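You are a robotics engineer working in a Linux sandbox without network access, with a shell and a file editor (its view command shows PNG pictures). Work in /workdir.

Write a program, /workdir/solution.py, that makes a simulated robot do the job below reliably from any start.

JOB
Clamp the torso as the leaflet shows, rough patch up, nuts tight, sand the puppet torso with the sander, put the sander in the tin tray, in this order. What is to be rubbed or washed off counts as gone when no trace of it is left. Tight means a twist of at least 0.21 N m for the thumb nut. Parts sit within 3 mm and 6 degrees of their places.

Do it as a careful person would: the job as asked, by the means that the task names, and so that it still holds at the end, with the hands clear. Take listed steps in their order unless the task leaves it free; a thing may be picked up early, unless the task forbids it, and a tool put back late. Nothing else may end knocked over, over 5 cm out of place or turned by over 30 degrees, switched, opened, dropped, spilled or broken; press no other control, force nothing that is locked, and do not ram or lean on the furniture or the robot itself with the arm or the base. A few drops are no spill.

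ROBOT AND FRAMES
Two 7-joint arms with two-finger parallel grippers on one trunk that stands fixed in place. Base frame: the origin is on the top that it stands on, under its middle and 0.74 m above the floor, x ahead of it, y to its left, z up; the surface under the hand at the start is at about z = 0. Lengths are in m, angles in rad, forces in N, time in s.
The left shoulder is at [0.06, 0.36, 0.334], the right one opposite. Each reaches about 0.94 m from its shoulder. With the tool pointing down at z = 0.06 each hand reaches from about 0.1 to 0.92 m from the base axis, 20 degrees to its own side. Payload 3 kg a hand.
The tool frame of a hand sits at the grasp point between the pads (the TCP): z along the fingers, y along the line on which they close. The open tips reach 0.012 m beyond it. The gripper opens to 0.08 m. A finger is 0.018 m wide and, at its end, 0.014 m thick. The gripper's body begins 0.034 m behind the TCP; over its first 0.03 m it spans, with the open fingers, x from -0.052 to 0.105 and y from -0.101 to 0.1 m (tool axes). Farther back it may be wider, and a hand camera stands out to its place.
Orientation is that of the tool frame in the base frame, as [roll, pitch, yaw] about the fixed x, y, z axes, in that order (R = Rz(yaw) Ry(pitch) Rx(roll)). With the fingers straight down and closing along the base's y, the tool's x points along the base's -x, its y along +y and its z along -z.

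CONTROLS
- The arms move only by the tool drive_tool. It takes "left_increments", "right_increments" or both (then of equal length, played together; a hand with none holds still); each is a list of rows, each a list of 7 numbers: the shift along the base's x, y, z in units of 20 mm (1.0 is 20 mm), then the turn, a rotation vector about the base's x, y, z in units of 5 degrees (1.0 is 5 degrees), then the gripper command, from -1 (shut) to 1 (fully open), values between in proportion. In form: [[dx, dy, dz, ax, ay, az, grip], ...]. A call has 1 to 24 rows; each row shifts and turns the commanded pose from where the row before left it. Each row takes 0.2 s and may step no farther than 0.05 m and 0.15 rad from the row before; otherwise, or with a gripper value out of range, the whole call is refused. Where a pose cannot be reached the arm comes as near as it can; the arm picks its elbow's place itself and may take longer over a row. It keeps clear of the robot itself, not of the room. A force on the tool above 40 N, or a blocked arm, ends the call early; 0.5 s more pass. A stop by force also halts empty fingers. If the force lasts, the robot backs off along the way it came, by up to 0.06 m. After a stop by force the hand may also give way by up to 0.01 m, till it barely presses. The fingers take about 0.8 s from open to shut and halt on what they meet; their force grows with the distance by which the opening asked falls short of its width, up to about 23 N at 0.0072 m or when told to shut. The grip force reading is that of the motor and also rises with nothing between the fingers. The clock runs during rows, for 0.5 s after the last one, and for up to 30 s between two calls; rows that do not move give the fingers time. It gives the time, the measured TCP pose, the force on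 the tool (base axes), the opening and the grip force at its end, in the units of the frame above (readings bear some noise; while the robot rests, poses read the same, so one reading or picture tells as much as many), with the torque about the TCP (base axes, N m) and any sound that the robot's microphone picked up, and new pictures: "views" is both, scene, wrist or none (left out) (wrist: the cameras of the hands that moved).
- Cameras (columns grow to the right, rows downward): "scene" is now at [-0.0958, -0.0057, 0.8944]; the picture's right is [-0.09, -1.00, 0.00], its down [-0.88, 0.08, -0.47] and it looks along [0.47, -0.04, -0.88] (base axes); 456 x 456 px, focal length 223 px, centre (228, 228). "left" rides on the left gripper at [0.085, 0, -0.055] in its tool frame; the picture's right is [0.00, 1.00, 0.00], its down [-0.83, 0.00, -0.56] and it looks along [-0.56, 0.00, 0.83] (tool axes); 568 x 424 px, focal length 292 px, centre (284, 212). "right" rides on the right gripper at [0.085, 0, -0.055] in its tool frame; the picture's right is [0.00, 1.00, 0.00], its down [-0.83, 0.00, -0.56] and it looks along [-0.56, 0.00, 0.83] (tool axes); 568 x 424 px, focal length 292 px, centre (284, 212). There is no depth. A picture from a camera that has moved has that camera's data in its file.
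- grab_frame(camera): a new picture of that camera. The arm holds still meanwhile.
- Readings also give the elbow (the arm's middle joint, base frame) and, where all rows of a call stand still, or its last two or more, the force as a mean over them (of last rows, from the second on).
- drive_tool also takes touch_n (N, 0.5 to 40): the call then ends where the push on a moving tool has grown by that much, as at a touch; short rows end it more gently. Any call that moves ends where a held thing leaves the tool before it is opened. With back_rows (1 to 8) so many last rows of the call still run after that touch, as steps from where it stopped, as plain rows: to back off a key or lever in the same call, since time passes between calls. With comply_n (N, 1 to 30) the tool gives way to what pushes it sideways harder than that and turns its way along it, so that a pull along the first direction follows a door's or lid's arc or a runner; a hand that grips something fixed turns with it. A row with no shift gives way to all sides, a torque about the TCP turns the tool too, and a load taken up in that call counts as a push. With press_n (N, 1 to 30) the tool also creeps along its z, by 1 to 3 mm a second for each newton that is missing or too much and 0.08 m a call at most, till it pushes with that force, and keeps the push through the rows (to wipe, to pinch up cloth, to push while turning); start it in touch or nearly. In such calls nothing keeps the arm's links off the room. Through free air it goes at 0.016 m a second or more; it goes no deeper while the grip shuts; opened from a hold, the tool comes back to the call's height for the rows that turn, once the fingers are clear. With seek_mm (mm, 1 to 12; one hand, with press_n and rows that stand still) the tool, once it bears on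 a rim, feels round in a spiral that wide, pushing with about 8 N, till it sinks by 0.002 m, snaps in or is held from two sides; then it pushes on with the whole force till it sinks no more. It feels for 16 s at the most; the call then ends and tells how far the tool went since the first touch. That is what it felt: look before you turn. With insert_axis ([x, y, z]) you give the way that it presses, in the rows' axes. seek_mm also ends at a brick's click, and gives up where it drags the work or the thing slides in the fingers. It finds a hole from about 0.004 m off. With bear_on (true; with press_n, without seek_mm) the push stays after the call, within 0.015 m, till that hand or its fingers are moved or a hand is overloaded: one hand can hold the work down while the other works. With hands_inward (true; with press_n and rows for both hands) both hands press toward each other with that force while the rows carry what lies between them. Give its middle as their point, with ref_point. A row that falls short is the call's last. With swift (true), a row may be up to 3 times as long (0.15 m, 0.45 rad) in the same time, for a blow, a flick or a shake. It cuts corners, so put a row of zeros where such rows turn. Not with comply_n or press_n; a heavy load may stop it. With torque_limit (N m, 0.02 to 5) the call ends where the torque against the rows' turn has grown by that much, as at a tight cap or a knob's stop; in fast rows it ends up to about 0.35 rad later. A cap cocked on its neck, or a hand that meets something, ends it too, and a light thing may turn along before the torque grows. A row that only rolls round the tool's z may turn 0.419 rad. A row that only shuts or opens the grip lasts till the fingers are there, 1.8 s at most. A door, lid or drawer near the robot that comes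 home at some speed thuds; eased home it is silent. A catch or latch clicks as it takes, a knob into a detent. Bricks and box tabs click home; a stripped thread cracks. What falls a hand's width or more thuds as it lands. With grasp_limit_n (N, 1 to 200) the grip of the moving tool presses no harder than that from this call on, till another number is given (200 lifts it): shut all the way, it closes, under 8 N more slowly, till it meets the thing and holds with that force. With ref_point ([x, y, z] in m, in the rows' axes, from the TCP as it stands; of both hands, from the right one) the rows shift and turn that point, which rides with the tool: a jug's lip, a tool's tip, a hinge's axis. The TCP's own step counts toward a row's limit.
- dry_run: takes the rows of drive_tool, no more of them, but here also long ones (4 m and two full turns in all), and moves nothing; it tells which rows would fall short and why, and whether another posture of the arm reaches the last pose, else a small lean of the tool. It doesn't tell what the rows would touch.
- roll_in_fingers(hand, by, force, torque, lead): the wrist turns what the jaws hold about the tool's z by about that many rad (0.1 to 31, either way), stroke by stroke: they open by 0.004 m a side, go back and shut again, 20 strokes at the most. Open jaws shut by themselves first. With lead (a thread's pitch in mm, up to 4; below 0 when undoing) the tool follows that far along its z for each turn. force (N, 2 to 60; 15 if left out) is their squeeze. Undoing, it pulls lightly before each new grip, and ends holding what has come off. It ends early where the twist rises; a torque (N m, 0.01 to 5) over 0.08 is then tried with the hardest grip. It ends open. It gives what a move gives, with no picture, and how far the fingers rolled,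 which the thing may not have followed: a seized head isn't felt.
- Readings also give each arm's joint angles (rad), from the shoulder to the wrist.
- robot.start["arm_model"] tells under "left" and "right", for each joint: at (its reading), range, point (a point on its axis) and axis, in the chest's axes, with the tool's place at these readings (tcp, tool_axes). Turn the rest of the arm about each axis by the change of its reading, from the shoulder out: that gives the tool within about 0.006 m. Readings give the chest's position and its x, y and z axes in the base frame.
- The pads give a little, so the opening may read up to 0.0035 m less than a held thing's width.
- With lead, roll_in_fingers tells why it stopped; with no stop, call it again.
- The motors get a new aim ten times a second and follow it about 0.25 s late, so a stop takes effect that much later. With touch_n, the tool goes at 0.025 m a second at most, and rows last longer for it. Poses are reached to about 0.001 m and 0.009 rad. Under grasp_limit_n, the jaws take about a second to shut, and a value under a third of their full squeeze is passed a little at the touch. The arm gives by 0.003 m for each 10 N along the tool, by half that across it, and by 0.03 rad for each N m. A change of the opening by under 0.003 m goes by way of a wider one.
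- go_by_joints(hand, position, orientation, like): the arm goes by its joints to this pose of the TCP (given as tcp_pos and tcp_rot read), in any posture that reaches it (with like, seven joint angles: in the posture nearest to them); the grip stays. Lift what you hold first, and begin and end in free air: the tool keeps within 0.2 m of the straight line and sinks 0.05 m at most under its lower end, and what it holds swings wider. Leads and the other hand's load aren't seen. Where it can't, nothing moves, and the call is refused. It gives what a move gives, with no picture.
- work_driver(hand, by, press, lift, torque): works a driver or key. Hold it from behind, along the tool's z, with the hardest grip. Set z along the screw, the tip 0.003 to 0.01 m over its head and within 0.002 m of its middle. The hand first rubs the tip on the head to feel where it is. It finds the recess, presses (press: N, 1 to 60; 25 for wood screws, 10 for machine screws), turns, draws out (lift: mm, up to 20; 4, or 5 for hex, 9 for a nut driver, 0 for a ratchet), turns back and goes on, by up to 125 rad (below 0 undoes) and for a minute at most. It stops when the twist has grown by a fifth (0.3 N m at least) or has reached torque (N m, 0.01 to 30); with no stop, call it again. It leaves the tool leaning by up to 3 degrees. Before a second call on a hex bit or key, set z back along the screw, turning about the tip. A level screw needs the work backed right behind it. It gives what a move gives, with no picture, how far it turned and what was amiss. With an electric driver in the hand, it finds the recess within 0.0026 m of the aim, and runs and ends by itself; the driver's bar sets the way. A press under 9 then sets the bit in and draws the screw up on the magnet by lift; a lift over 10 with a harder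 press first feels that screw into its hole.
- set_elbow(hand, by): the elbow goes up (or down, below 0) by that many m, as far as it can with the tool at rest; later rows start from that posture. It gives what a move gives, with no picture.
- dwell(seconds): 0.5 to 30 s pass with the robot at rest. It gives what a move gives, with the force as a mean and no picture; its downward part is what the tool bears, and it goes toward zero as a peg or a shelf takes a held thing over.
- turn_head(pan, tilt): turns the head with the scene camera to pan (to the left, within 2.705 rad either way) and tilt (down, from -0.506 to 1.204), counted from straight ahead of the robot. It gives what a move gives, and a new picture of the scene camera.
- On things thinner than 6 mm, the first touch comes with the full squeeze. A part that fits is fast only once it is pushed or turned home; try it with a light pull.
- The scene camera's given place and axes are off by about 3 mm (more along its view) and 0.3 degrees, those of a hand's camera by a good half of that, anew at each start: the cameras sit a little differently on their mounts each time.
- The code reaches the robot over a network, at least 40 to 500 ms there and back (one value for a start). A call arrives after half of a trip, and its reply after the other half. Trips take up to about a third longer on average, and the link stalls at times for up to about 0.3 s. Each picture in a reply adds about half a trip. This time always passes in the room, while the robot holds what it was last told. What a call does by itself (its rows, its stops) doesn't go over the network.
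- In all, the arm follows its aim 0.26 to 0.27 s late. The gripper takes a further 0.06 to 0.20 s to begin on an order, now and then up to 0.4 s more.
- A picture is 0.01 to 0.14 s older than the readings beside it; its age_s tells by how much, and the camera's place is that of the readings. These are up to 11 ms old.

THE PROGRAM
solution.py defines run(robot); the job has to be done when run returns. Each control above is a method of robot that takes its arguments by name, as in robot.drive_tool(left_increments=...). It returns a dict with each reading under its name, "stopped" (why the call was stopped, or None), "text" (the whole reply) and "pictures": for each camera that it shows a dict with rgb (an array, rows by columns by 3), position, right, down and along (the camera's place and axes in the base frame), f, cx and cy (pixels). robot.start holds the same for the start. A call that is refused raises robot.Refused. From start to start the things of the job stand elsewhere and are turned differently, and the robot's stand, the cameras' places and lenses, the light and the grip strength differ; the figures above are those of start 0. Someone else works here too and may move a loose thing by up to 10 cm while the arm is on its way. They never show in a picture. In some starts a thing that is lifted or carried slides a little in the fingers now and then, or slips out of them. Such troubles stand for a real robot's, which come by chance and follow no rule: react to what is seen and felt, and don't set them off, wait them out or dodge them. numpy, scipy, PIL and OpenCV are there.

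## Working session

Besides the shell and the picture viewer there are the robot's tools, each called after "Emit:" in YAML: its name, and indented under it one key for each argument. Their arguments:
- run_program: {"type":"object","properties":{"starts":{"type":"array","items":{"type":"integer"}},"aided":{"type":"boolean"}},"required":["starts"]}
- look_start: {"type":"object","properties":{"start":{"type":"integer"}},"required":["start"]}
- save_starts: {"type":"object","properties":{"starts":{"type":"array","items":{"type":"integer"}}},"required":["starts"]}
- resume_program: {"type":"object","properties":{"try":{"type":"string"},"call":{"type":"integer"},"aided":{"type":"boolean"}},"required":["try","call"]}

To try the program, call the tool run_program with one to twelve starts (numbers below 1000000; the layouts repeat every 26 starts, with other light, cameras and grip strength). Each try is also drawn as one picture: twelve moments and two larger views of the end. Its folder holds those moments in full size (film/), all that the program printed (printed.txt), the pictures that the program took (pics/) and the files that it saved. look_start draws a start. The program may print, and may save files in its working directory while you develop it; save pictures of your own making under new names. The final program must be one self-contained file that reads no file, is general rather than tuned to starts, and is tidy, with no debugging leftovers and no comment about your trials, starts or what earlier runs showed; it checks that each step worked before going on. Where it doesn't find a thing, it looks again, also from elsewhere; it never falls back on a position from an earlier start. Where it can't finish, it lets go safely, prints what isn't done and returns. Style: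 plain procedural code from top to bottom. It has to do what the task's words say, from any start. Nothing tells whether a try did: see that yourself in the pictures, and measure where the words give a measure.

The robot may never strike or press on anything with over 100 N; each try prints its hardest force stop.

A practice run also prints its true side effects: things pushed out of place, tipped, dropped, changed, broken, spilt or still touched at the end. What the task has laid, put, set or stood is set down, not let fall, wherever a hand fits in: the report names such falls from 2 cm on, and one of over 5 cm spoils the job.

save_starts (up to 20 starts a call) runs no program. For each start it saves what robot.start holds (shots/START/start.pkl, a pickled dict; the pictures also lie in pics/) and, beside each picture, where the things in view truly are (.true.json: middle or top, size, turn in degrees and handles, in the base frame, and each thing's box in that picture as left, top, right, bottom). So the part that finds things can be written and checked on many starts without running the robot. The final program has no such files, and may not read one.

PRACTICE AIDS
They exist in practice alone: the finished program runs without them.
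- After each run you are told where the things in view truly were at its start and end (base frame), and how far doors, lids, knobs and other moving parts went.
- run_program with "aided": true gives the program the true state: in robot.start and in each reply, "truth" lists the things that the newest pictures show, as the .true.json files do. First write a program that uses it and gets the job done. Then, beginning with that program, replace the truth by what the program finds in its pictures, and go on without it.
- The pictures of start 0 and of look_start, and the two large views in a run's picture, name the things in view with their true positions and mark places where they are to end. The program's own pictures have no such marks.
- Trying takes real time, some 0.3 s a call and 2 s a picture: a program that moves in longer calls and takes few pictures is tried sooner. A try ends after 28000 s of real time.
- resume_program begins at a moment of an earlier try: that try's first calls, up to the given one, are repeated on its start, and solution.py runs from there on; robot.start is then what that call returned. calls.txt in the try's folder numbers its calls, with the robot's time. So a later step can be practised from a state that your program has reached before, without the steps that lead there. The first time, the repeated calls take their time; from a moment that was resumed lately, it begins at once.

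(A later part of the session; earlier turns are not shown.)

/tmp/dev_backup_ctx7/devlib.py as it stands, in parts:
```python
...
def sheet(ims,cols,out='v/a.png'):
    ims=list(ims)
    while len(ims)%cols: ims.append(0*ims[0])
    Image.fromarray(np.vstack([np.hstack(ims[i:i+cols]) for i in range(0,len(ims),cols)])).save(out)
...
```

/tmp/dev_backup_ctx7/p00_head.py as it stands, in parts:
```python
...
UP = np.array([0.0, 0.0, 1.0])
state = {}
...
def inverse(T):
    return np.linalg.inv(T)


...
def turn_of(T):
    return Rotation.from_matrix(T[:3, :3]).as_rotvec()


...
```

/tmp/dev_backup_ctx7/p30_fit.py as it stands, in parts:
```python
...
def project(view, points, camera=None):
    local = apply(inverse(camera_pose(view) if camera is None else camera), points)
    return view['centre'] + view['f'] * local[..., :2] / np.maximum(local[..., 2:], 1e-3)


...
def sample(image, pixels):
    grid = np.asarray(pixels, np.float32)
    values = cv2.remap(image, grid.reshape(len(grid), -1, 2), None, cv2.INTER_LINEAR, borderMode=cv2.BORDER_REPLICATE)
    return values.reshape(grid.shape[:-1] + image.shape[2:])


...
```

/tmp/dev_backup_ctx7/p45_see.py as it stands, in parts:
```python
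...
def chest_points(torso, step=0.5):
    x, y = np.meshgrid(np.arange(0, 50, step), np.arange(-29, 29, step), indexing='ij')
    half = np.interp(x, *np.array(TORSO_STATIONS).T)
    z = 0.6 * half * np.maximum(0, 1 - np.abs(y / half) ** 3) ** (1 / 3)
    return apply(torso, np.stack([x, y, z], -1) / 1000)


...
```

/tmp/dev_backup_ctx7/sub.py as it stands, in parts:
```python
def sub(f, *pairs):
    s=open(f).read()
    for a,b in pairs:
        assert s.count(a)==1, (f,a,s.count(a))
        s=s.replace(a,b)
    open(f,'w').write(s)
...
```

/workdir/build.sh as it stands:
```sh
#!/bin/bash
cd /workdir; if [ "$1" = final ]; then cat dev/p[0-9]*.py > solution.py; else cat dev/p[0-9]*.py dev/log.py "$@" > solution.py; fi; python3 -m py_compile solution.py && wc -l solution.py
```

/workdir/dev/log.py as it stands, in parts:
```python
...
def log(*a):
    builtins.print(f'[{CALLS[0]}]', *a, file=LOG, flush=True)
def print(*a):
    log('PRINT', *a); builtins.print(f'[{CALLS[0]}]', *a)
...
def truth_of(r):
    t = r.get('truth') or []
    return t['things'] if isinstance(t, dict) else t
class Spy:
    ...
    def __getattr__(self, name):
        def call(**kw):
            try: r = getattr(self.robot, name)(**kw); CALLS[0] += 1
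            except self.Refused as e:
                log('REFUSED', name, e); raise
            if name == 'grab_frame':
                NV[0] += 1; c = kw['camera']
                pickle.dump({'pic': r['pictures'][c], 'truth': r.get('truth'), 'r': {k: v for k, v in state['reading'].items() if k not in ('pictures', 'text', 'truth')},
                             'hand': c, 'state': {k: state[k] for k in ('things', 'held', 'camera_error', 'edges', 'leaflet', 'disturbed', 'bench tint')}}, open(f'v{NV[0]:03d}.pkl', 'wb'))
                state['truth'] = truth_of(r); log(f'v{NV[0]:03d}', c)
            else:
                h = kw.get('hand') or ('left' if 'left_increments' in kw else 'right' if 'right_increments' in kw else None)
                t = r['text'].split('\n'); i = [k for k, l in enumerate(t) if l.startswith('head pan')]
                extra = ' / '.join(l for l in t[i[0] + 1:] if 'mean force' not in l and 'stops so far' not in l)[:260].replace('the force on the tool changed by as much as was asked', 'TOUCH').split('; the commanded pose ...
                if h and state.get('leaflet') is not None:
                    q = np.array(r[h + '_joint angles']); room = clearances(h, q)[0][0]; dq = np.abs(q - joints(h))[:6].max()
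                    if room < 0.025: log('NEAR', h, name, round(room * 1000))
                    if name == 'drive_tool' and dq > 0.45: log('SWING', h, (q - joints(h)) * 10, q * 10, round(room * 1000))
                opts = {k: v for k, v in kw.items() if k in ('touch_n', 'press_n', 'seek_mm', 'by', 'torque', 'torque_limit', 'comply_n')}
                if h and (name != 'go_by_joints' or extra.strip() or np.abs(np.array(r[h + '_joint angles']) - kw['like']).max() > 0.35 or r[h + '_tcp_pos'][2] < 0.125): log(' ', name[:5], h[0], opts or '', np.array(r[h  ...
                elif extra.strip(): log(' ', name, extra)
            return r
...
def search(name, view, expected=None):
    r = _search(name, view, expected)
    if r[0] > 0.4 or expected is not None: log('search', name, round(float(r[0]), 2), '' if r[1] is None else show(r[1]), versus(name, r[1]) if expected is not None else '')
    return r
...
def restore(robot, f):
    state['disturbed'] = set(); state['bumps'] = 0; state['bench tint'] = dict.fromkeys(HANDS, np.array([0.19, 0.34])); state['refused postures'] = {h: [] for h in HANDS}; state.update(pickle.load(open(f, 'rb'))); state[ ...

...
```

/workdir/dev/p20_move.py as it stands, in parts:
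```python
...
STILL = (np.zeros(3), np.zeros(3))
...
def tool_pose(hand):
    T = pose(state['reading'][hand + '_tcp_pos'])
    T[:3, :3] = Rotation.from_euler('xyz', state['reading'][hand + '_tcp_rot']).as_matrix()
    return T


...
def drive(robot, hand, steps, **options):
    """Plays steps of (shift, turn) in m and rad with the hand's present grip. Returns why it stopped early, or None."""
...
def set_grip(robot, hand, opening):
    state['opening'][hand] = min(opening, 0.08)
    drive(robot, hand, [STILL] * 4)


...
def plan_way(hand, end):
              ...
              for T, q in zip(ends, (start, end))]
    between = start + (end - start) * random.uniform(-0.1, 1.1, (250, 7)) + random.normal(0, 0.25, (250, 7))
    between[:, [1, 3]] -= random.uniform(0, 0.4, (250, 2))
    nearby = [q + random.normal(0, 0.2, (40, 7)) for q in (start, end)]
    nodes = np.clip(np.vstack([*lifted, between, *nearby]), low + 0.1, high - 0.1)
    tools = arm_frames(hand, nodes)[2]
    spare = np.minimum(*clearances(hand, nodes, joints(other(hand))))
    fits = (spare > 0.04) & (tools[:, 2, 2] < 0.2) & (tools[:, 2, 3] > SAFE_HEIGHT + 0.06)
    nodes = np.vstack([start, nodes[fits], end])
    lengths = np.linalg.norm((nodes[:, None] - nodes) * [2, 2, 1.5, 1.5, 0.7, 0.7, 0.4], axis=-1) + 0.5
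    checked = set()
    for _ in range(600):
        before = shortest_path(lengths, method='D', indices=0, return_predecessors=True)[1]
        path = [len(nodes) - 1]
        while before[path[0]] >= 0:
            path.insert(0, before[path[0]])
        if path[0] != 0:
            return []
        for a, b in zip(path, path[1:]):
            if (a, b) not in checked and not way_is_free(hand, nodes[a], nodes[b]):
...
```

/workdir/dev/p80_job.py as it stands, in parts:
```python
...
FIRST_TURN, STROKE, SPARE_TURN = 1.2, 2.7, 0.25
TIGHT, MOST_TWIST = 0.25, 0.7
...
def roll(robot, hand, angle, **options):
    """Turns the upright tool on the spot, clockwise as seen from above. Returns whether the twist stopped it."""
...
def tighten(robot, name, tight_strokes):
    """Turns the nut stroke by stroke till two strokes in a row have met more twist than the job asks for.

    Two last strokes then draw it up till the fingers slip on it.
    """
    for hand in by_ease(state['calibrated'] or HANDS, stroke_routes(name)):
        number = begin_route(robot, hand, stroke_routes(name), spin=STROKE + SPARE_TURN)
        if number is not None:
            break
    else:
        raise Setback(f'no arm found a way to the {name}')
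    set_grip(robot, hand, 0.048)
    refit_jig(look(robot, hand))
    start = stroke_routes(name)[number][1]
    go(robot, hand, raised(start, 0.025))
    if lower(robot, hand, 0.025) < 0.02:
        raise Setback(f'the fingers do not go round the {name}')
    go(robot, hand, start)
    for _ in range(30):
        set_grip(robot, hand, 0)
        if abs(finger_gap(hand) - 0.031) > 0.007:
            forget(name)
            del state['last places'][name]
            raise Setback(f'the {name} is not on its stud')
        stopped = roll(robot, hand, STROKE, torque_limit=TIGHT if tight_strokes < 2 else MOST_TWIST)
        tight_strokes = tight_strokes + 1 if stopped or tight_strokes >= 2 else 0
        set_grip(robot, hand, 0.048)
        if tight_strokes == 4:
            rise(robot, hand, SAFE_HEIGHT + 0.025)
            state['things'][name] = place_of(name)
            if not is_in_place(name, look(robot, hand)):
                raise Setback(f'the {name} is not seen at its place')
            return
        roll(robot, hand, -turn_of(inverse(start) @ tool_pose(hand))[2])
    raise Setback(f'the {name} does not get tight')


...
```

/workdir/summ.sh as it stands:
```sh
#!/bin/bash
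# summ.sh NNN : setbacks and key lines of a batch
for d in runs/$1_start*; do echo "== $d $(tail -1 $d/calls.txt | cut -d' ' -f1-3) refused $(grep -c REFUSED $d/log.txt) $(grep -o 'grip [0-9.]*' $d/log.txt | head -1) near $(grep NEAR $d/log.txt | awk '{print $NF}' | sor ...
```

Emit:
resume_program:
  try: "060_start54"
  call: 412
  aided: true

```text
start 54: the program ran to its end; ended at 842 s after 72 calls; force stops 0; side effects: none; picture: runs/061_start54/film.png
truly, at the start (base frame, m): waist cradle middle [0.129, -0.072, 0.017], turned 161.0 degrees; puppet torso middle [0.238, 0.307, 0.025], turned 125.0 degrees; clamp bar middle [0.296, -0.303, 0.013], turned -118.0 degrees; thumb nut middle [0.292, -0.382, 0.009], turned 22.0 degrees; thumb nut middle [0.39, -0.209, 0.009], turned 91.0 degrees; sander middle [0.484, -0.16, 0.016], turned 51.0 degrees; jig tray top [0.466, -0.307, 0.004], turned -87.0 degrees; leaflet middle [0.534, 0.05, 0.133], turned -54.0 degrees; tin tray middle [0.466, -0.307, 0.009], turned -87.0 degrees; torso rest middle [0.211, 0.214, 0.014], turned -71.0 degrees
truly, at the end (base frame, m): waist cradle middle [0.259, -0.055, 0.035], turned 126.0 degrees; puppet torso middle [0.289, -0.095, 0.052], turned -54.0 degrees; clamp bar middle [0.26, -0.054, 0.065], turned -54.0 degrees; thumb nut middle [0.225, -0.079, 0.086], turned -5.0 degrees; thumb nut middle [0.294, -0.03, 0.086], turned 97.0 degrees; sander middle [0.484, -0.16, 0.016], turned 51.0 degrees; jig tray top [0.466, -0.307, 0.004], turned -87.0 degrees; torso rest middle [0.211, 0.214, 0.014], turned -71.0 degrees; leaflet middle [0.534, 0.05, 0.133], turned -54.0 degrees; tin tray middle [0.466, -0.307, 0.009], turned -87.0 degrees
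[33] second nut left free -0.01 [-3.0, 99.0] back -0.22 [-3.0, 100.0] 0.29[-3.0, 100.0] 0.22[-3.0, 99.0] 0.17[-3.0, 99.0] 0.17[-3.0, 99.0] 0.13[-3.0, 99.0] 0.03[-3.0, 99.0] 0.16[-3.0, 99.0] 0.3[-3.0, 99.0] 0.17[-3.0, 99.0] 0.17[-3.0, 98.0] 0.15[-3.0, 98.0] 0.05[-3.0, 98.0] 0.16[-3.0, 98.0] 0.28[-3.0, 98.0] 0.23[-3.0, 98.0] 0.16[-3.0, 98.0] 0.16[-3.0, 98.0] 0.12[-3.0, 98.0] -0.02[-3.0, 98.0] 0.15[-3.0, 98.0] 0.19[-3.0, 98.0] 0.36[-3.0, 97.0]
[70] first nut left free -0.02 [-3.0, 97.0] back -0.06 [-2.0, 97.0] 0.14[-3.0, 97.0] 0.1[-3.0, 97.0] 0.16[-3.0, 97.0] 0.1[-3.0, 97.0] 0.31[-3.0, 97.0] 0.17[-3.0, 97.0] 0.23[-3.0, 97.0] 0.19[-3.0, 97.0] 0.04[-3.0, 97.0] 0.2[-3.0, 97.0] 0.17[-4.0, 97.0] 0.14[-4.0, 97.0] 0.15[-4.0, 97.0] 0.11[-4.0, 97.0] 0.13[-4.0, 97.0] 0.05[-4.0, 97.0] 0.02[-4.0, 97.0] 0.11[-4.0, 97.0] 0.18[-4.0, 97.0] 0.11[-5.0, 97.0] 0.15[-5.0, 97.0] 0.05[-5.0, 97.0]
```

```bash
cd /workdir; awk -F'[][]' '$2>=366 && $2<=372' runs/060_start54/log.txt | cut -c1-150; cat > dev/r10.py <<'EOF'

def run(robot):
    robot = Spy(robot); restore(robot, '/workdir/runs/060_start54/state276.pk'); state['held'] = {}; hand = 'right'
    def yaw(): return [t['yaw'] for t in truth_of(state['reading']) if t['name'] == 'thumb nut' and t['centre'][0] > 0.26][0]
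    start = tool_pose(hand)
    for n in range(2):
        set_grip(robot, hand, 0); out = []
        for k in range(40):
            drive(robot, hand, [(np.zeros(3), -0.02 * UP)] * 3 + [STILL] * 3)
            out.append(f"{state['reading'][hand + '_ft_torque'][2]}@{yaw():.0f}")
        print(' '.join(out))
        set_grip(robot, hand, 0.048); roll(robot, hand, -turn_of(inverse(start) @ tool_pose(hand))[2])
    out = []
    for n in range(6):
        set_grip(robot, hand, 0); roll(robot, hand, STROKE, torque_limit=MOST_TWIST); out.append(yaw())
        set_grip(robot, hand, 0.048); roll(robot, hand, -turn_of(inverse(start) @ tool_pose(hand))[2])
    print(out)
EOF
./build.sh dev/r10.py
```

```text
[366]   drive r  [294.9 -31.8  94.5] F [ 0.2  0.4 -1.6] gap 47.8  
[367]   drive r  [294.7 -31.9  94.5] F [-1.  -0.8  0. ] gap 30.7  
[368]   drive r {'torque_limit': 0.25} [293.1 -29.9  93.9] F [-5.4  6.7 -0.4] gap 30.9 tq 0.03 grip 19.9 [17.0, -157.0]  
[369]   drive r  [293.1 -29.9  93.9] F [-1.  -0.1  0. ] gap 47.8  
[370]   drive r  [294.6 -31.6  95.1] F [0.1 0.2 0.1] gap 47.8  
[371]   drive r  [294.5 -31.7  95.2] F [-1.1 -0.1 -0.3] gap 31.1  
[372]   drive r {'torque_limit': 0.25} [292.4 -30.9  95.3] F [1.  0.  1.4] gap 30.9 tq -0.07 grip 20.1 [17.0, 103.0] stopped in row 8 (right hand): th
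1872 solution.py
```

Emit:
resume_program:
  try: "060_start54"
  call: 370
  aided: true

```text
start 54: the program crashed; ended at 802 s after 88 calls; force stops 1, the hardest at 40 N; side effects: jig nut1 is still touched; picture: runs/062_start54/film.png
truly, at the start (base frame, m): waist cradle middle [0.129, -0.072, 0.017], turned 161.0 degrees; puppet torso middle [0.238, 0.307, 0.025], turned 125.0 degrees; clamp bar middle [0.296, -0.303, 0.013], turned -118.0 degrees; thumb nut middle [0.292, -0.382, 0.009], turned 22.0 degrees; thumb nut middle [0.39, -0.209, 0.009], turned 91.0 degrees; sander middle [0.484, -0.16, 0.016], turned 51.0 degrees; jig tray top [0.466, -0.307, 0.004], turned -87.0 degrees; leaflet middle [0.534, 0.05, 0.133], turned -54.0 degrees; tin tray middle [0.466, -0.307, 0.009], turned -87.0 degrees; torso rest middle [0.211, 0.214, 0.014], turned -71.0 degrees
truly, at the end (base frame, m): waist cradle middle [0.259, -0.055, 0.035], turned 126.0 degrees; puppet torso middle [0.289, -0.095, 0.052], turned -54.0 degrees; clamp bar middle [0.26, -0.054, 0.065], turned -54.0 degrees; thumb nut middle [0.225, -0.079, 0.086], turned 2.0 degrees; thumb nut middle [0.294, -0.03, 0.086], turned 100.0 degrees; sander middle [0.484, -0.16, 0.016], turned 51.0 degrees; leaflet middle [0.534, 0.05, 0.133], turned -54.0 degrees; torso rest middle [0.211, 0.214, 0.014], turned -71.0 degrees; tin tray middle [0.466, -0.307, 0.009], turned -87.0 degrees
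[41] -0.01@-159 0.01@-162 0.03@-166 0.0@-169 0.07@-173 -0.01@-176 0.04@-179 -0.01@177 -0.02@174 0.04@171 0.03@167 0.03@163 0.03@160 0.02@157 0.0@153 0.06@149 0.03@146 0.03@143 0.04@139 0.03@136 -0.02@132 0.04@129 0.04@125 0.09@122 0.09@119 0.15@115 0.17@112 0.06@111 0.1@111 0.08@111 0.09@111 0.07@110 0.17@110 0.27@108 0.33@106 0.08@106 0.12@106 0.13@105 0.0@105 0.11@105
[84] 0.08@105 0.2@105 0.24@105 0.18@105 0.07@105 0.1@105 0.13@104 0.18@104 0.21@104 0.1@104 0.14@104 0.08@103 -0.02@103 0.2@103 0.19@103 0.23@103 0.07@103 0.04@102 0.0@102 -0.02@102 0.14@102 0.12@102 0.25@102 0.16@102 0.14@101 0.14@101 0.07@101 0.13@101 0.15@101 0.24@101 0.13@101 0.13@101 0.06@101 0.05@101 0.15@101 0.12@100 0.08@100 0.18@100 0.19@100 -0.01@100
Traceback (most recent call last):
  File "solution.py", line 1870, in run
    set_grip(robot, hand, 0); roll(robot, hand, STROKE, torque_limit=MOST_TWIST); out.append(yaw())
                              ~~~~^^^^^^^^^^^^^^^^^^^^^^^^^^^^^^^^^^^^^^^^^^^^^^
  File "solution.py", line 1578, in roll
    raise Setback(f'the {hand} hand met something while it turned')
<run_path>.Setback: the right hand met something while it turned
```

```bash
cd /workdir; for d in 059_start46 059_start50 060_start56; do grep -B2 -A3 REFUSED runs/$d/log.txt | cut -c1-130; echo; done; grep -c "REFUSED" runs/05[56]_start*/log.txt | grep -v ":0"
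```

```text
[524] load sander True 2 0.96 moved [-0.2  0.3  0.9] r[-0.7 -0.5 -1.1] err [-0.1  0.7  1.3] yaw 25/-155.0 tilt 82/85
[526]   go_by l  [316.6   5.8 751.3] F [ 0.4  0.  -0.2] gap 54.4  UNLIKE [ 0.3 -0.5  0.1  1.9  1.2  1.6  0.4] [ 0.8 -0.5 -0.1  1.9
[526] REFUSED go_by_joints it found no way there; nothing moved
[535]   drive l  [375.8  35.  326.7] F [ 0.3  0.2 -0.1] gap 59.6  
[536]   drive l {'touch_n': 5} [424.4 -84.9 308.2] F [-0.2  0.2 -1. ] gap 59.6  
[538]   drive l  [424.2 -84.7 308.4] F [-0.5  1.1  0.8] gap 40.5  

[408] v053 left
[408] search sander 1.0 [ 223.4 -283.3    0. ] r[ 0.   0.  27.7] err [ 0.4  0.7 -0.3] yaw 28/28.0 tilt 0/0
[408] REFUSED go_by_joints it found no way there; nothing moved
[410] v054 left
[411]   drive l {'touch_n': 6} [ 234.5 -294.9   37.6] F [-0.9  0.2  0.3] gap 77.7  
[412]   drive l {'touch_n': 6} [ 226.2 -290.2   19.1] F [-0.2 -0.1 -0.4] gap 77.7  

[203] v039 right
[203] search first nut 0.92 [ 255.1 -390.5    0. ] r[  0.    0.  125.5] err [ 0.1  0.5 -0.5] yaw 126/-85.0 tilt 0/0
[203] REFUSED go_by_joints it found no way there; nothing moved
[205] v040 right
[206] SWING right [-20.9   1.4  24.8   0.    9.6  -2.9  -6.1] [-22.3  -2.3  21.6  29.9  10.5   5.6 -33.4] 206
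[206]   drive r {'touch_n': 6} [ 259.4 -397.    32.4] F [ 0.4  0.8 -0.2] gap 48.0  

runs/055_start14/log.txt:1
```

```bash
cd /workdir; cat > /tmp/e7.py <<'EOF'
exec(open('dev/sub.py').read())
sub('dev/p20_move.py',
 ('''    nodes = np.vstack([start, nodes[fits], end])
    lengths = np.linalg.norm((nodes[:, None] - nodes) * [2, 2, 1.5, 1.5, 0.7, 0.7, 0.4], axis=-1) + 0.5
''','''    nodes = np.vstack([start, nodes[fits], end])
    too_high = np.r_[0, np.maximum(0, tools[fits, 2, 3] - 0.25), 0] * (hand in state['held'])
    lengths = np.linalg.norm((nodes[:, None] - nodes) * [2, 2, 1.5, 1.5, 0.7, 0.7, 0.4], axis=-1) + 0.5 + 10 * too_high
'''))
sub('dev/p80_job.py',
 ('''    Two last strokes then draw it up till the fingers slip on it.
''','''    Some last strokes then draw it up till the fingers slip on it; the weaker the grip, the more of them.
'''),
 ('''    for _ in range(30):
        set_grip(robot, hand, 0)
''','''    for _ in range(35):
        set_grip(robot, hand, 0)
        last_strokes = 2 if state['reading'][hand + '_gripper_force'] > 26 else 6
'''),
 ("        if tight_strokes == 4:\n","        if tight_strokes >= 2 + last_strokes:\n"))
sub('dev/log.py',
 ("""                    if room < 0.025:""","""                    if h in state['held'] and r[h + '_tcp_pos'][2] > 0.33: log('HIGH', h, state['held'][h][0], round(r[h + '_tcp_pos'][2] * 1000))
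                    if room < 0.025:"""),
 ("dq > 0.45","dq > 0.8"))
EOF
python3 /tmp/e7.py; sed -i 's/ swings \$(grep -c SWING \$d\/log.txt)/ swings $(grep -c SWING $d\/log.txt) high $(grep HIGH $d\/log.txt | awk '"'"'{print $NF}'"'"' | sort -n | tail -1)/' summ.sh; cat summ.sh | tail -1 | cut -c1-400; ./build.sh
cat > dev/t63.py <<'EOF'
import sys,re
ims=[]
for d in sorted(glob.glob(f'runs/{sys.argv[1]}_start*')):
    L=open(d+'/log.txt').read().split('\n'); vs=[];last=None
    for l in L:
        m=re.search(r'\] (v\d+) ',l)
        if m: last=m.group(1)
        if 'rough_area' in l and last: vs.append((last,float(l.split()[2])))
    print(d,[a for _,a in vs])
    for f in (vs[0][0],vs[-3][0],vs[-1][0]):
        v=restore(f'{d}/{f}.pkl'); im=sample(v['rgb'],project(v,chest_points(state['things']['torso'],0.4))).astype(np.float32)
        im=np.clip((im-np.median(im,(0,1)))*2.5+170,0,255).astype('u1'); ims.append(np.ascontiguousarray(im))
sheet(ims,9)
EOF
./mk.sh dev/t63.py 060
```

```text
for d in runs/$1_start*; do echo "== $d $(tail -1 $d/calls.txt | cut -d' ' -f1-3) refused $(grep -c REFUSED $d/log.txt) $(grep -o 'grip [0-9.]*' $d/log.txt | head -1) near $(grep NEAR $d/log.txt | awk '{print $NF}' | sort -n | head -1) swings $(grep -c SWING $d/log.txt) high $(grep HIGH $d/log.txt | awk '{print $NF}' | sort -n | tail -1)"; grep "PRINT\|thud\|crack\|passed its limit\|blocked" $d/lo
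1858 solution.py
runs/060_start38 [176.0, 129.75, 0.0, 0.0, 0.0]
runs/060_start51 [198.75, 130.25, 0.0, 0.0, 0.0]
runs/060_start52 [184.5, 135.25, 0.0, 0.0, 0.0]
runs/060_start53 [194.25, 123.25, 81.75, 0.0, 0.0, 0.0]
runs/060_start54 [211.75, 150.0, 0.0, 0.0, 0.0]
runs/060_start55 [194.25, 126.5, 53.25, 0.0, 0.0, 0.0]
runs/060_start56 [173.0, 118.75, 22.5, 0.0, 0.0, 0.0]
runs/060_start57 [192.75, 148.5, 0.0, 0.0, 0.0]
runs/060_start58 [175.0, 94.75, 39.0, 0.0, 0.0, 0.0]
runs/060_start59 [226.0, 146.5, 0.0, 0.0, 0.0]
runs/060_start60 [182.25, 111.25, 63.0, 0.0, 0.0, 0.0]
runs/060_start61 [167.5, 111.25, 0.0, 0.0, 0.0]
```

View /workdir/v/a.png

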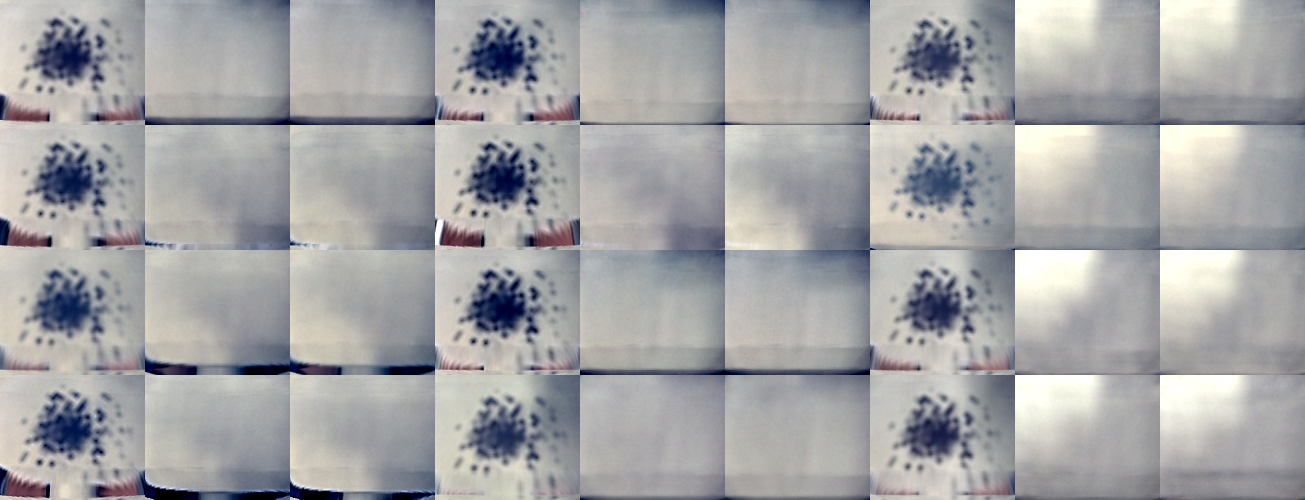

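Emit:
run_program:
  starts: [62,63,64,65,66,67,68,69,70,71,72,73]
  aided: true

```text
start 62: the program ran to its end; ended at 1035 s after 490 calls; force stops 0; side effects: none; picture: runs/063_start62/film.png
truly, at the start (base frame, m): waist cradle middle [0.205, 0.12, 0.017], turned 55.0 degrees; puppet torso middle [0.481, 0.306, 0.031], turned -92.0 degrees; clamp bar middle [0.16, -0.215, 0.013], turned -8.0 degrees; thumb nut middle [0.236, -0.104, 0.009], turned 134.0 degrees; thumb nut middle [0.179, 0.025, 0.009], turned -7.0 degrees; sander middle [0.403, -0.19, 0.016], turned 1.0 degrees; jig tray top [0.337, -0.329, 0.004], turned -52.0 degrees; leaflet middle [0.625, -0.06, 0.133], turned -99.0 degrees; torso rest middle [0.481, 0.307, 0.014], turned -92.0 degrees; tin tray middle [0.337, -0.329, 0.009], turned -52.0 degrees
truly, at the end (base frame, m): waist cradle middle [0.356, 0.06, 0.035], turned 80.0 degrees; puppet torso middle [0.349, 0.012, 0.052], turned -99.0 degrees; clamp bar middle [0.357, 0.061, 0.065], turned 81.0 degrees; thumb nut middle [0.315, 0.067, 0.086], turned 136.0 degrees; thumb nut middle [0.398, 0.054, 0.086], turned -73.0 degrees; sander middle [0.335, -0.33, 0.02], turned -23.0 degrees; jig tray top [0.337, -0.329, 0.004], turned -52.0 degrees
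[490] The torso is clamped and sanded, and the sander is in the tray.

start 63: the program ran to its end; ended at 1364 s after 654 calls; force stops 0; side effects: none; picture: runs/063_start63/film.png
truly, at the start (base frame, m): waist cradle middle [0.199, 0.041, 0.017], turned -6.0 degrees; puppet torso middle [0.477, 0.324, 0.024], turned 132.0 degrees; clamp bar middle [0.319, -0.18, 0.013], turned 120.0 degrees; thumb nut middle [0.104, -0.143, 0.009], turned 83.0 degrees; thumb nut middle [0.22, -0.122, 0.009], turned -153.0 degrees; sander middle [0.444, -0.182, 0.016], turned 2.0 degrees; jig tray top [0.423, -0.372, 0.004], turned -85.0 degrees; leaflet middle [0.625, -0.06, 0.133], turned -99.0 degrees; torso rest middle [0.534, 0.28, 0.014], turned -115.0 degrees; tin tray middle [0.423, -0.372, 0.009], turned -85.0 degrees
truly, at the end (base frame, m): waist cradle middle [0.357, 0.06, 0.035], turned 81.0 degrees; puppet torso middle [0.349, 0.011, 0.052], turned -99.0 degrees; clamp bar middle [0.357, 0.06, 0.065], turned 81.0 degrees; thumb nut middle [0.315, 0.067, 0.086], turned 112.0 degrees; thumb nut middle [0.398, 0.054, 0.086], turned -157.0 degrees; sander middle [0.422, -0.373, 0.02], turned -86.0 degrees; jig tray top [0.423, -0.372, 0.004], turned -85.0 degrees
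[41] Setback in "put the cradle on the studs": the cradle slipped out of the fingers
[593] Setback in "put the sander in the tray": the tray is not found under the sander
[614] Setback in "put the sander in the tray": the sander slipped out of the fingers
[654] The torso is clamped and sanded, and the sander is in the tray.

start 64: the program ran to its end; ended at 1121 s after 610 calls; force stops 0; side effects: none; picture: runs/063_start64/film.png
truly, at the start (base frame, m): waist cradle middle [0.193, 0.025, 0.017], turned -51.0 degrees; puppet torso middle [0.202, 0.238, 0.032], turned 5.0 degrees; clamp bar middle [0.383, -0.278, 0.013], turned -2.0 degrees; sander middle [0.472, -0.15, 0.016], turned 36.0 degrees; jig tray top [0.582, -0.295, 0.004], turned -80.0 degrees; leaflet middle [0.534, 0.05, 0.133], turned -54.0 degrees; tin tray middle [0.582, -0.295, 0.009], turned -80.0 degrees; torso rest middle [0.212, 0.22, 0.014], turned -28.0 degrees
truly, at the end (base frame, m): waist cradle middle [0.26, -0.055, 0.035], turned 126.0 degrees; puppet torso middle [0.29, -0.096, 0.052], turned -54.0 degrees; clamp bar middle [0.26, -0.056, 0.065], turned -54.0 degrees; thumb nut middle [0.294, -0.03, 0.086], turned 35.0 degrees; thumb nut middle [0.225, -0.079, 0.086], turned 37.0 degrees; sander middle [0.58, -0.291, 0.02], turned 40.0 degrees; jig tray top [0.582, -0.295, 0.004], turned -80.0 degrees
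[610] The torso is clamped and sanded, and the sander is in the tray.

start 65: the program ran to its end; ended at 939 s after 474 calls; force stops 0; side effects: none; picture: runs/063_start65/film.png
truly, at the start (base frame, m): waist cradle middle [0.3, 0.072, 0.017], turned 162.0 degrees; puppet torso middle [0.459, 0.264, 0.029], turned 119.0 degrees; clamp bar middle [0.281, -0.345, 0.013], turned -87.0 degrees; thumb nut middle [0.223, -0.065, 0.009], turned -40.0 degrees; thumb nut middle [0.173, -0.234, 0.009], turned -40.0 degrees; sander middle [0.411, -0.363, 0.016], turned -28.0 degrees; jig tray top [0.335, -0.503, 0.004], turned 177.0 degrees; leaflet middle [0.625, -0.201, 0.133], turned -99.0 degrees; torso rest middle [0.477, 0.175, 0.014], turned -95.0 degrees
truly, at the end (base frame, m): waist cradle middle [0.356, -0.081, 0.035], turned 81.0 degrees; puppet torso middle [0.349, -0.13, 0.052], turned -99.0 degrees; clamp bar middle [0.357, -0.081, 0.065], turned -99.0 degrees; thumb nut middle [0.315, -0.074, 0.086], turned -76.0 degrees; thumb nut middle [0.398, -0.088, 0.086], turned -136.0 degrees; sander middle [0.337, -0.504, 0.02], turned 57.0 degrees; jig tray top [0.335, -0.503, 0.004], turned 177.0 degrees
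[474] The torso is clamped and sanded, and the sander is in the tray.

start 66: the program ran to its end; ended at 1084 s after 632 calls; force stops 0; side effects: none; picture: runs/063_start66/film.png
truly, at the start (base frame, m): waist cradle middle [0.137, 0.099, 0.017], turned -143.0 degrees; puppet torso middle [0.502, 0.31, 0.026], turned 70.0 degrees; clamp bar middle [0.107, -0.142, 0.013], turned -168.0 degrees; thumb nut middle [0.004, -0.192, 0.009], turned 140.0 degrees; thumb nut middle [0.175, -0.242, 0.009], turned 95.0 degrees; sander middle [0.248, -0.205, 0.016], turned 175.0 degrees; jig tray top [0.321, -0.371, 0.004], turned -87.0 degrees; leaflet middle [0.554, -0.06, 0.133], turned -99.0 degrees; torso rest middle [0.434, 0.257, 0.014], turned -99.0 degrees; tin tray middle [0.321, -0.371, 0.009], turned -87.0 degrees
truly, at the end (base frame, m): waist cradle middle [0.286, 0.061, 0.035], turned -99.0 degrees; puppet torso middle [0.278, 0.011, 0.052], turned -99.0 degrees; clamp bar middle [0.286, 0.06, 0.065], turned 81.0 degrees; thumb nut middle [0.245, 0.067, 0.086], turned -17.0 degrees; thumb nut middle [0.328, 0.054, 0.086], turned 17.0 degrees; sander middle [0.322, -0.373, 0.02], turned 153.0 degrees; jig tray top [0.321, -0.371, 0.004], turned -87.0 degrees
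[161] Setback in "put the bar over the torso": the bar slipped out of the fingers
[631] The torso is clamped and sanded, and the sander is in the tray.

start 67: the program ran to its end; ended at 870 s after 522 calls; force stops 0; side effects: none; picture: runs/063_start67/film.png
truly, at the start (base frame, m): waist cradle middle [0.16, 0.083, 0.017], turned 107.0 degrees; puppet torso middle [0.59, 0.379, 0.025], turned -22.0 degrees; clamp bar middle [0.188, -0.262, 0.013], turned 150.0 degrees; thumb nut middle [0.179, -0.011, 0.009], turned 30.0 degrees; thumb nut middle [0.216, -0.086, 0.009], turned 143.0 degrees; sander middle [0.438, -0.212, 0.016], turned 12.0 degrees; jig tray top [0.347, -0.303, 0.004], turned -131.0 degrees; leaflet middle [0.625, -0.06, 0.133], turned -99.0 degrees; torso rest middle [0.521, 0.303, 0.014], turned -126.0 degrees; tin tray middle [0.347, -0.303, 0.009], turned -131.0 degrees
truly, at the end (base frame, m): waist cradle middle [0.357, 0.061, 0.035], turned 81.0 degrees; puppet torso middle [0.349, 0.012, 0.052], turned -99.0 degrees; clamp bar middle [0.356, 0.06, 0.065], turned 81.0 degrees; thumb nut middle [0.398, 0.054, 0.086], turned 15.0 degrees; thumb nut middle [0.315, 0.067, 0.086], turned 133.0 degrees; sander middle [0.345, -0.305, 0.02], turned 141.0 degrees; jig tray top [0.347, -0.303, 0.004], turned -131.0 degrees
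[522] The torso is clamped and sanded, and the sander is in the tray.

start 68: the program ran to its end; ended at 1019 s after 540 calls; force stops 0; side effects: none; picture: runs/063_start68/film.png
truly, at the start (base frame, m): waist cradle middle [0.319, 0.099, 0.017], turned 62.0 degrees; puppet torso middle [0.475, 0.139, 0.031], turned -100.0 degrees; clamp bar middle [0.203, -0.103, 0.013], turned 31.0 degrees; thumb nut middle [0.336, -0.288, 0.009], turned 65.0 degrees; thumb nut middle [0.224, -0.315, 0.009], turned 84.0 degrees; sander middle [0.43, -0.357, 0.016], turned 6.0 degrees; jig tray top [0.266, -0.48, 0.004], turned -16.0 degrees; leaflet middle [0.625, -0.201, 0.133], turned -99.0 degrees; torso rest middle [0.475, 0.14, 0.014], turned -100.0 degrees
truly, at the end (base frame, m): puppet torso middle [0.349, -0.131, 0.052], turned -99.0 degrees; clamp bar middle [0.357, -0.082, 0.065], turned 80.0 degrees; thumb nut middle [0.398, -0.088, 0.086], turned 125.0 degrees; thumb nut middle [0.315, -0.074, 0.086], turned 16.0 degrees; sander middle [0.268, -0.481, 0.02], turned 164.0 degrees
[66] Setback in "lay the torso in the cradle": the torso slipped out of the fingers
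[540] The torso is clamped and sanded, and the sander is in the tray.

start 69: the program ran to its end; ended at 542 s after 295 calls; force stops 0; side effects: none; picture: runs/063_start69/film.png
truly, at the start (base frame, m): waist cradle middle [0.129, -0.006, 0.017], turned 105.0 degrees; puppet torso middle [0.219, 0.233, 0.024], turned 89.0 degrees; clamp bar middle [0.365, -0.292, 0.013], turned 157.0 degrees; thumb nut middle [0.541, -0.306, 0.009], turned -107.0 degrees; thumb nut middle [0.282, -0.259, 0.009], turned -33.0 degrees; sander middle [0.461, -0.242, 0.016], turned 86.0 degrees; jig tray top [0.512, -0.412, 0.004], turned 100.0 degrees; leaflet middle [0.533, 0.047, 0.133], turned -52.0 degrees; tin tray middle [0.512, -0.412, 0.009], turned 100.0 degrees; torso rest middle [0.173, 0.187, 0.014], turned -63.0 degrees
truly, at the end (base frame, m): waist cradle middle [0.26, -0.055, 0.035], turned -54.0 degrees; puppet torso middle [0.289, -0.096, 0.052], turned -54.0 degrees; clamp bar middle [0.26, -0.055, 0.065], turned 126.0 degrees; thumb nut middle [0.577, -0.313, 0.009], turned -89.0 degrees; thumb nut middle [0.282, -0.259, 0.009], turned -33.0 degrees; sander middle [0.461, -0.242, 0.016], turned 86.0 degrees; jig tray top [0.513, -0.413, 0.004], turned 100.0 degrees; tin tray middle [0.513, -0.413, 0.009], turned 100.0 degrees; leaflet middle [0.533, 0.047, 0.133], turned -52.0 degrees
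[171] Setback in "screw the first nut on": the first nut slipped out of the fingers
[209] Setback in "screw the first nut on": the hand met something on its way down to the first nut
[219] Setback in "screw the first nut on": the hand met something on its way down to the first nut
[230] Setback in "screw the first nut on": the hand met something on its way down to the first nut
[239] Setback in "screw the first nut on": the hand met something on its way down to the first nut
[250] Setback in "screw the first nut on": the hand met something on its way down to the first nut
[260] Setback in "screw the first nut on": the hand met something on its way down to the first nut
[272] Setback in "screw the first nut on": the hand met something on its way down to the first nut
[283] Setback in "screw the first nut on": the hand met something on its way down to the first nut
[294] Setback in "screw the first nut on": the hand met something on its way down to the first nut
[295] Not done: screw the first nut on; screw the second nut on; retighten the first nut; check the torso in the clamp; sand the rough patch; put the sander in the tray; check the torso again; take the hands clear

start 70: the program ran to its end; ended at 896 s after 506 calls; force stops 0; side effects: none; picture: runs/063_start70/film.png
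truly, at the start (base frame, m): waist cradle middle [0.321, 0.089, 0.017], turned -67.0 degrees; puppet torso middle [0.612, 0.21, 0.024], turned -53.0 degrees; clamp bar middle [0.166, -0.128, 0.013], turned -147.0 degrees; sander middle [0.217, -0.249, 0.016], turned -149.0 degrees; jig tray top [0.418, -0.465, 0.004], turned -104.0 degrees; leaflet middle [0.625, -0.201, 0.133], turned -99.0 degrees; torso rest middle [0.542, 0.144, 0.014], turned -96.0 degrees; tin tray middle [0.418, -0.465, 0.009], turned -104.0 degrees
truly, at the end (base frame, m): waist cradle middle [0.356, -0.08, 0.035], turned -99.0 degrees; puppet torso middle [0.349, -0.129, 0.052], turned -99.0 degrees; clamp bar middle [0.358, -0.081, 0.065], turned -99.0 degrees; thumb nut middle [0.315, -0.074, 0.086], turned 164.0 degrees; sander middle [0.418, -0.462, 0.02], turned 135.0 degrees; jig tray top [0.418, -0.465, 0.004], turned -104.0 degrees
[37] Setback in "put the cradle on the studs": the cradle slipped out of the fingers
[426] Setback in "sand the rough patch": the sander slipped out of the fingers
[506] The torso is clamped and sanded, and the sander is in the tray.

start 71: the program ran to its end; ended at 1296 s after 629 calls; force stops 1, the hardest at 40 N; side effects: none; picture: runs/063_start71/film.png
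truly, at the start (base frame, m): waist cradle middle [0.174, 0.051, 0.017], turned 98.0 degrees; puppet torso middle [0.336, 0.295, 0.023], turned -139.0 degrees; clamp bar middle [0.195, -0.287, 0.013], turned -160.0 degrees; thumb nut middle [0.113, -0.109, 0.009], turned 119.0 degrees; thumb nut middle [0.315, -0.311, 0.009], turned -72.0 degrees; sander middle [0.277, -0.163, 0.016], turned -118.0 degrees; jig tray top [0.436, -0.357, 0.004], turned -121.0 degrees; leaflet middle [0.625, -0.06, 0.133], turned -99.0 degrees; torso rest middle [0.506, 0.257, 0.014], turned -99.0 degrees; tin tray middle [0.436, -0.357, 0.009], turned -121.0 degrees
truly, at the end (base frame, m): waist cradle middle [0.357, 0.06, 0.035], turned 80.0 degrees; puppet torso middle [0.349, 0.013, 0.052], turned -99.0 degrees; clamp bar middle [0.357, 0.06, 0.065], turned 80.0 degrees; thumb nut middle [0.315, 0.067, 0.086], turned 73.0 degrees; thumb nut middle [0.398, 0.054, 0.086], turned -68.0 degrees; sander middle [0.435, -0.358, 0.02], turned 119.0 degrees; jig tray top [0.436, -0.357, 0.004], turned -121.0 degrees
[494] Setback in "retighten the first nut": the left hand met something while it turned
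[629] The torso is clamped and sanded, and the sander is in the tray.

start 72: the program ran to its end; ended at 933 s after 517 calls; force stops 0; side effects: none; picture: runs/063_start72/film.png
truly, at the start (base frame, m): waist cradle middle [0.142, 0.007, 0.017], turned -48.0 degrees; puppet torso middle [0.233, 0.226, 0.031], turned -83.0 degrees; clamp bar middle [0.397, -0.281, 0.013], turned -177.0 degrees; thumb nut middle [0.357, -0.424, 0.009], turned -134.0 degrees; thumb nut middle [0.346, -0.359, 0.009], turned 6.0 degrees; sander middle [0.153, -0.144, 0.016], turned 5.0 degrees; jig tray top [0.571, -0.305, 0.004], turned -74.0 degrees; leaflet middle [0.534, 0.05, 0.133], turned -54.0 degrees; tin tray middle [0.571, -0.305, 0.009], turned -74.0 degrees; torso rest middle [0.233, 0.226, 0.014], turned -83.0 degrees
truly, at the end (base frame, m): waist cradle middle [0.26, -0.055, 0.035], turned -54.0 degrees; puppet torso middle [0.289, -0.095, 0.052], turned -54.0 degrees; clamp bar middle [0.26, -0.054, 0.065], turned 125.0 degrees; thumb nut middle [0.294, -0.03, 0.086], turned -1.0 degrees; thumb nut middle [0.225, -0.079, 0.086], turned 2.0 degrees; sander middle [0.572, -0.307, 0.02], turned 15.0 degrees; jig tray top [0.571, -0.305, 0.004], turned -74.0 degrees
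[517] The torso is clamped and sanded, and the sander is in the tray.

start 73: the program ran to its end; ended at 868 s after 508 calls; force stops 0; side effects: none; picture: runs/063_start73/film.png
truly, at the start (base frame, m): waist cradle middle [0.204, 0.076, 0.017], turned -29.0 degrees; puppet torso middle [0.385, 0.282, 0.023], turned -138.0 degrees; clamp bar middle [0.203, -0.284, 0.013], turned 20.0 degrees; thumb nut middle [0.379, -0.253, 0.009], turned 122.0 degrees; thumb nut middle [0.236, -0.191, 0.009], turned 75.0 degrees; sander middle [0.142, -0.126, 0.016], turned 42.0 degrees; jig tray top [0.48, -0.429, 0.004], turned -79.0 degrees; torso rest middle [0.506, 0.186, 0.014], turned -99.0 degrees; leaflet middle [0.623, -0.119, 0.133], turned -97.0 degrees; tin tray middle [0.48, -0.429, 0.009], turned -79.0 degrees
truly, at the end (base frame, m): waist cradle middle [0.357, -0.011, 0.035], turned -100.0 degrees; puppet torso middle [0.349, -0.059, 0.052], turned -99.0 degrees; clamp bar middle [0.358, -0.01, 0.065], turned -99.0 degrees; thumb nut middle [0.398, -0.017, 0.086], turned 143.0 degrees; thumb nut middle [0.315, -0.004, 0.086], turned 52.0 degrees; sander middle [0.482, -0.429, 0.02], turned -49.0 degrees; jig tray top [0.48, -0.429, 0.004], turned -79.0 degrees
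[508] The torso is clamped and sanded, and the sander is in the tray.
```

```bash
cd /workdir; ./summ.sh 063 150 4; awk -F'[][]' '$2>=160 && $2<=231' runs/063_start69/log.txt | cut -c1-170 | grep -v "lie \["
```

```text
== runs/063_start62 490 1034.5 s refused 0 grip 27.9 near  swings 0 high 
== runs/063_start63 654 1364.1 s refused 0 grip 28.9 near  swings 0 high 
[41] PRINT Setback in "put the cradle on the studs": the cradle slipped out of the fingers
[593] PRINT Setback in "put the sander in the tray": the tray is not found under the sander
[614] PRINT Setback in "put the sander in the tray": the sander slipped out of the fingers
== runs/063_start64 610 1121.2 s refused 0 grip 37.1 near 19 swings 0 high 
== runs/063_start65 474 939.3 s refused 0 grip 42.9 near  swings 0 high 
== runs/063_start66 631 1083.5 s refused 1 grip 42.4 near  swings 0 high 
[161] PRINT Setback in "put the bar over the torso": the bar slipped out of the fingers
== runs/063_start67 522 869.5 s refused 0 grip 32.3 near  swings 1 high 
== runs/063_start68 540 1018.7 s refused 0 grip 29.4 near  swings 0 high 
[66]   drive l  [477.8 165.2 158.1] F [0.3 0.7 0.9] gap 0.0 heard: thud / stopped in row 7 (left hand): the held thing left the tool 
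[66] PRINT Setback in "lay the torso in the cradle": the torso slipped out of the fingers
== runs/063_start69 295 541.8 s refused 0  near 3 swings 0 high 
[170]   drive r  [ 539.4 -307.7  135.2] F [-0.7 -0.4  0.2] gap 31.2 heard: thud 
[171] PRINT Setback in "screw the first nut on": the first nut slipped out of the fingers
[209] PRINT Setback in "screw the first nut on": the hand met something on its way down to the first nut
[219] PRINT Setback in "screw the first nut on": the hand met something on its way down to the first nut
== runs/063_start70 506 895.6 s refused 0 grip 39.4 near  swings 0 high 
[37] PRINT Setback in "put the cradle on the studs": the cradle slipped out of the fingers
[426] PRINT Setback in "sand the rough patch": the sander slipped out of the fingers
== runs/063_start71 629 1295.8 s refused 0 grip 21.9 near  swings 0 high 
[494]   drive l {'torque_limit': 0.7} [315.   67.2  95.9] F [ 1.  -0.1 -1.2] gap 30.6 tq 0.1 grip 21.9 [76.0, -68.0] stopped in row 10 (left hand): th
[494] PRINT Setback in "retighten the first nut": the left hand met something while it turned
== runs/063_start72 517 933.0 s refused 0 grip 30.7 near  swings 0 high 
== runs/063_start73 508 868.3 s refused 0 grip 30.8 near  swings 0 high 
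[161]   drive r  [ 541.1 -305.2  139.3] F [ 0.1 -0.6  0.6] gap 48.5  
[163] v036 right
[163] search first nut 1.0 [ 540.  -306.3    0. ] r[  0.    0.  -76.3] err [-1.  -0.3 -0.5] yaw -76/-107.0 tilt 0/0
[164]   go_by r  [ 540.2 -305.9   58.9] F [-0.6 -0.3  0.4] gap 48.5  
[166] v037 right
[167]   drive r {'touch_n': 6} [ 539.8 -306.2   13.7] F [-0.1  0.3 -0.1] gap 48.5  
[168]   go_by r  [ 540.9 -306.3   14. ] F [-0.2  0.2 -0.4] gap 48.5  
[169]   drive r  [ 540.8 -306.3   13.9] F [ 0.8 -0.2  0.7] gap 30.8  
[170]   drive r  [ 539.4 -307.7  135.2] F [-0.7 -0.4  0.2] gap 31.2 heard: thud 
[171] PRINT Setback in "screw the first nut on": the first nut slipped out of the fingers
[172]   drive r  [ 539.5 -307.7  134.9] F [0.9 0.4 0.2] gap 13.9  
[173]   drive r  [ 540.9 -307.9  144.8] F [-0.2  0.3 -0.4] gap 13.9  
[177] v038 right
[177] search first nut 0.94 [ 576.7 -313.1   17.1] r[-87.6 157.2   0. ] 
[177] best_grasp first nut n=2500 cost 6.7 right
[185] v039 left
[188] v040 left
[194] v041 left
[194] calibrate left 0.91 jig [285.5 -90.8   0. ] r[  0.    0.  -54.1] cam [ 0.9 -0.5  1.4] r[-0.1  0.  -0.1]
[203]   drive r  [ 589.1 -321.6  140.9] F [ 0.6 -0.5 -0.3] gap 49.0  
[205] v042 right
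[205] search first nut 0.99 [ 577.  -313.5   17.1] r[-155.9   89.9    0. ] err [ 0.  -0.5 -0.5] yaw -60/-89.0 tilt 180/180
[206]   go_by r  [ 581.7 -316.4   60.8] F [-0.2  0.3  0. ] gap 49.0  
[208] v043 right
[208] search first nut 0.87 [ 577.5 -313.7   17.1] r[155.2  91.2  -0. ] err [ 0.5 -0.7 -0.5] yaw 61/-89.0 tilt 180/180
[209]   drive r {'touch_n': 6} [ 578.8 -314.    29.7] F [0.2 0.  2.5] gap 48.9 stopped in row 9 (right hand): TOUCH 
[209] PRINT Setback in "screw the first nut on": the hand met something on its way down to the first nut
[210]   drive r  [ 593.4 -320.5  144.9] F [0.2 0.1 0. ] gap 49.3  
[210] best_grasp first nut n=2500 cost 7.4 right
[213]   drive r  [ 597.9 -327.1  141.3] F [ 0.4 -0.3  0.4] gap 51.1  
[215] v044 right
[215] search first nut 0.98 [ 576.6 -313.4   17.1] r[-156.8   88.4    0. ] err [-0.4 -0.4 -0.5] yaw -59/-89.0 tilt 180/180
[216]   go_by r  [ 583.3 -318.    61.4] F [-0.7  0.3 -0.1] gap 51.1  
[218] v045 right
[218] search first nut 0.92 [ 576.2 -313.3   17.1] r[-156.1   89.6    0. ] err [-0.8 -0.3 -0.5] yaw -60/-89.0 tilt 180/180
[219]   drive r {'touch_n': 6} [ 577.7 -314.    30.4] F [0.5 0.2 2. ] gap 51.1 stopped in row 9 (right hand): TOUCH 
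[219] PRINT Setback in "screw the first nut on": the hand met something on its way down to the first nut
[220]   drive r  [ 590.5 -323.2  144.7] F [ 0.5 -0.4  0.1] gap 51.1  
[220] best_grasp first nut n=2500 cost 8.3 right
[224]   drive r  [ 523.2 -296.3  139.5] F [ 0.4  0.  -0.8] gap 54.1  
[226] v046 right
[226] search first nut 0.99 [ 576.8 -313.3   17.6] r[-91.7 154.7  -1.5] err [-0.1 -0.4  0.1] yaw -119/-89.0 tilt 179/180
[227]   go_by r  [ 558.3 -307.8   60. ] F [0.5 0.7 0. ] gap 54.1  UNLIKE [-0.2  0.4  0.1  2.3 -1.8  0.2 -1.2] [-0.1  0.1  0.1  2.6 -1.3  0.1 -1.6]
[229] v047 right
[229] search first nut 0.85 [ 577.1 -313.4   17.1] r[-91.5 155.    0. ] err [ 0.1 -0.4 -0.5] yaw -119/-89.0 tilt 180/180
[230]   drive r {'touch_n': 6} [ 570.7 -311.4   32.4] F [-0.6  1.   1.9] gap 53.9 stopped in row 8 (right hand): TOUCH 
[230] PRINT Setback in "screw the first nut on": the hand met something on its way down to the first nut
[231]   drive r  [ 524.6 -299.6  143.6] F [-0.1 -0.4 -0.4] gap 54.1  
[231] best_grasp first nut n=2500 cost 9.1 right
```

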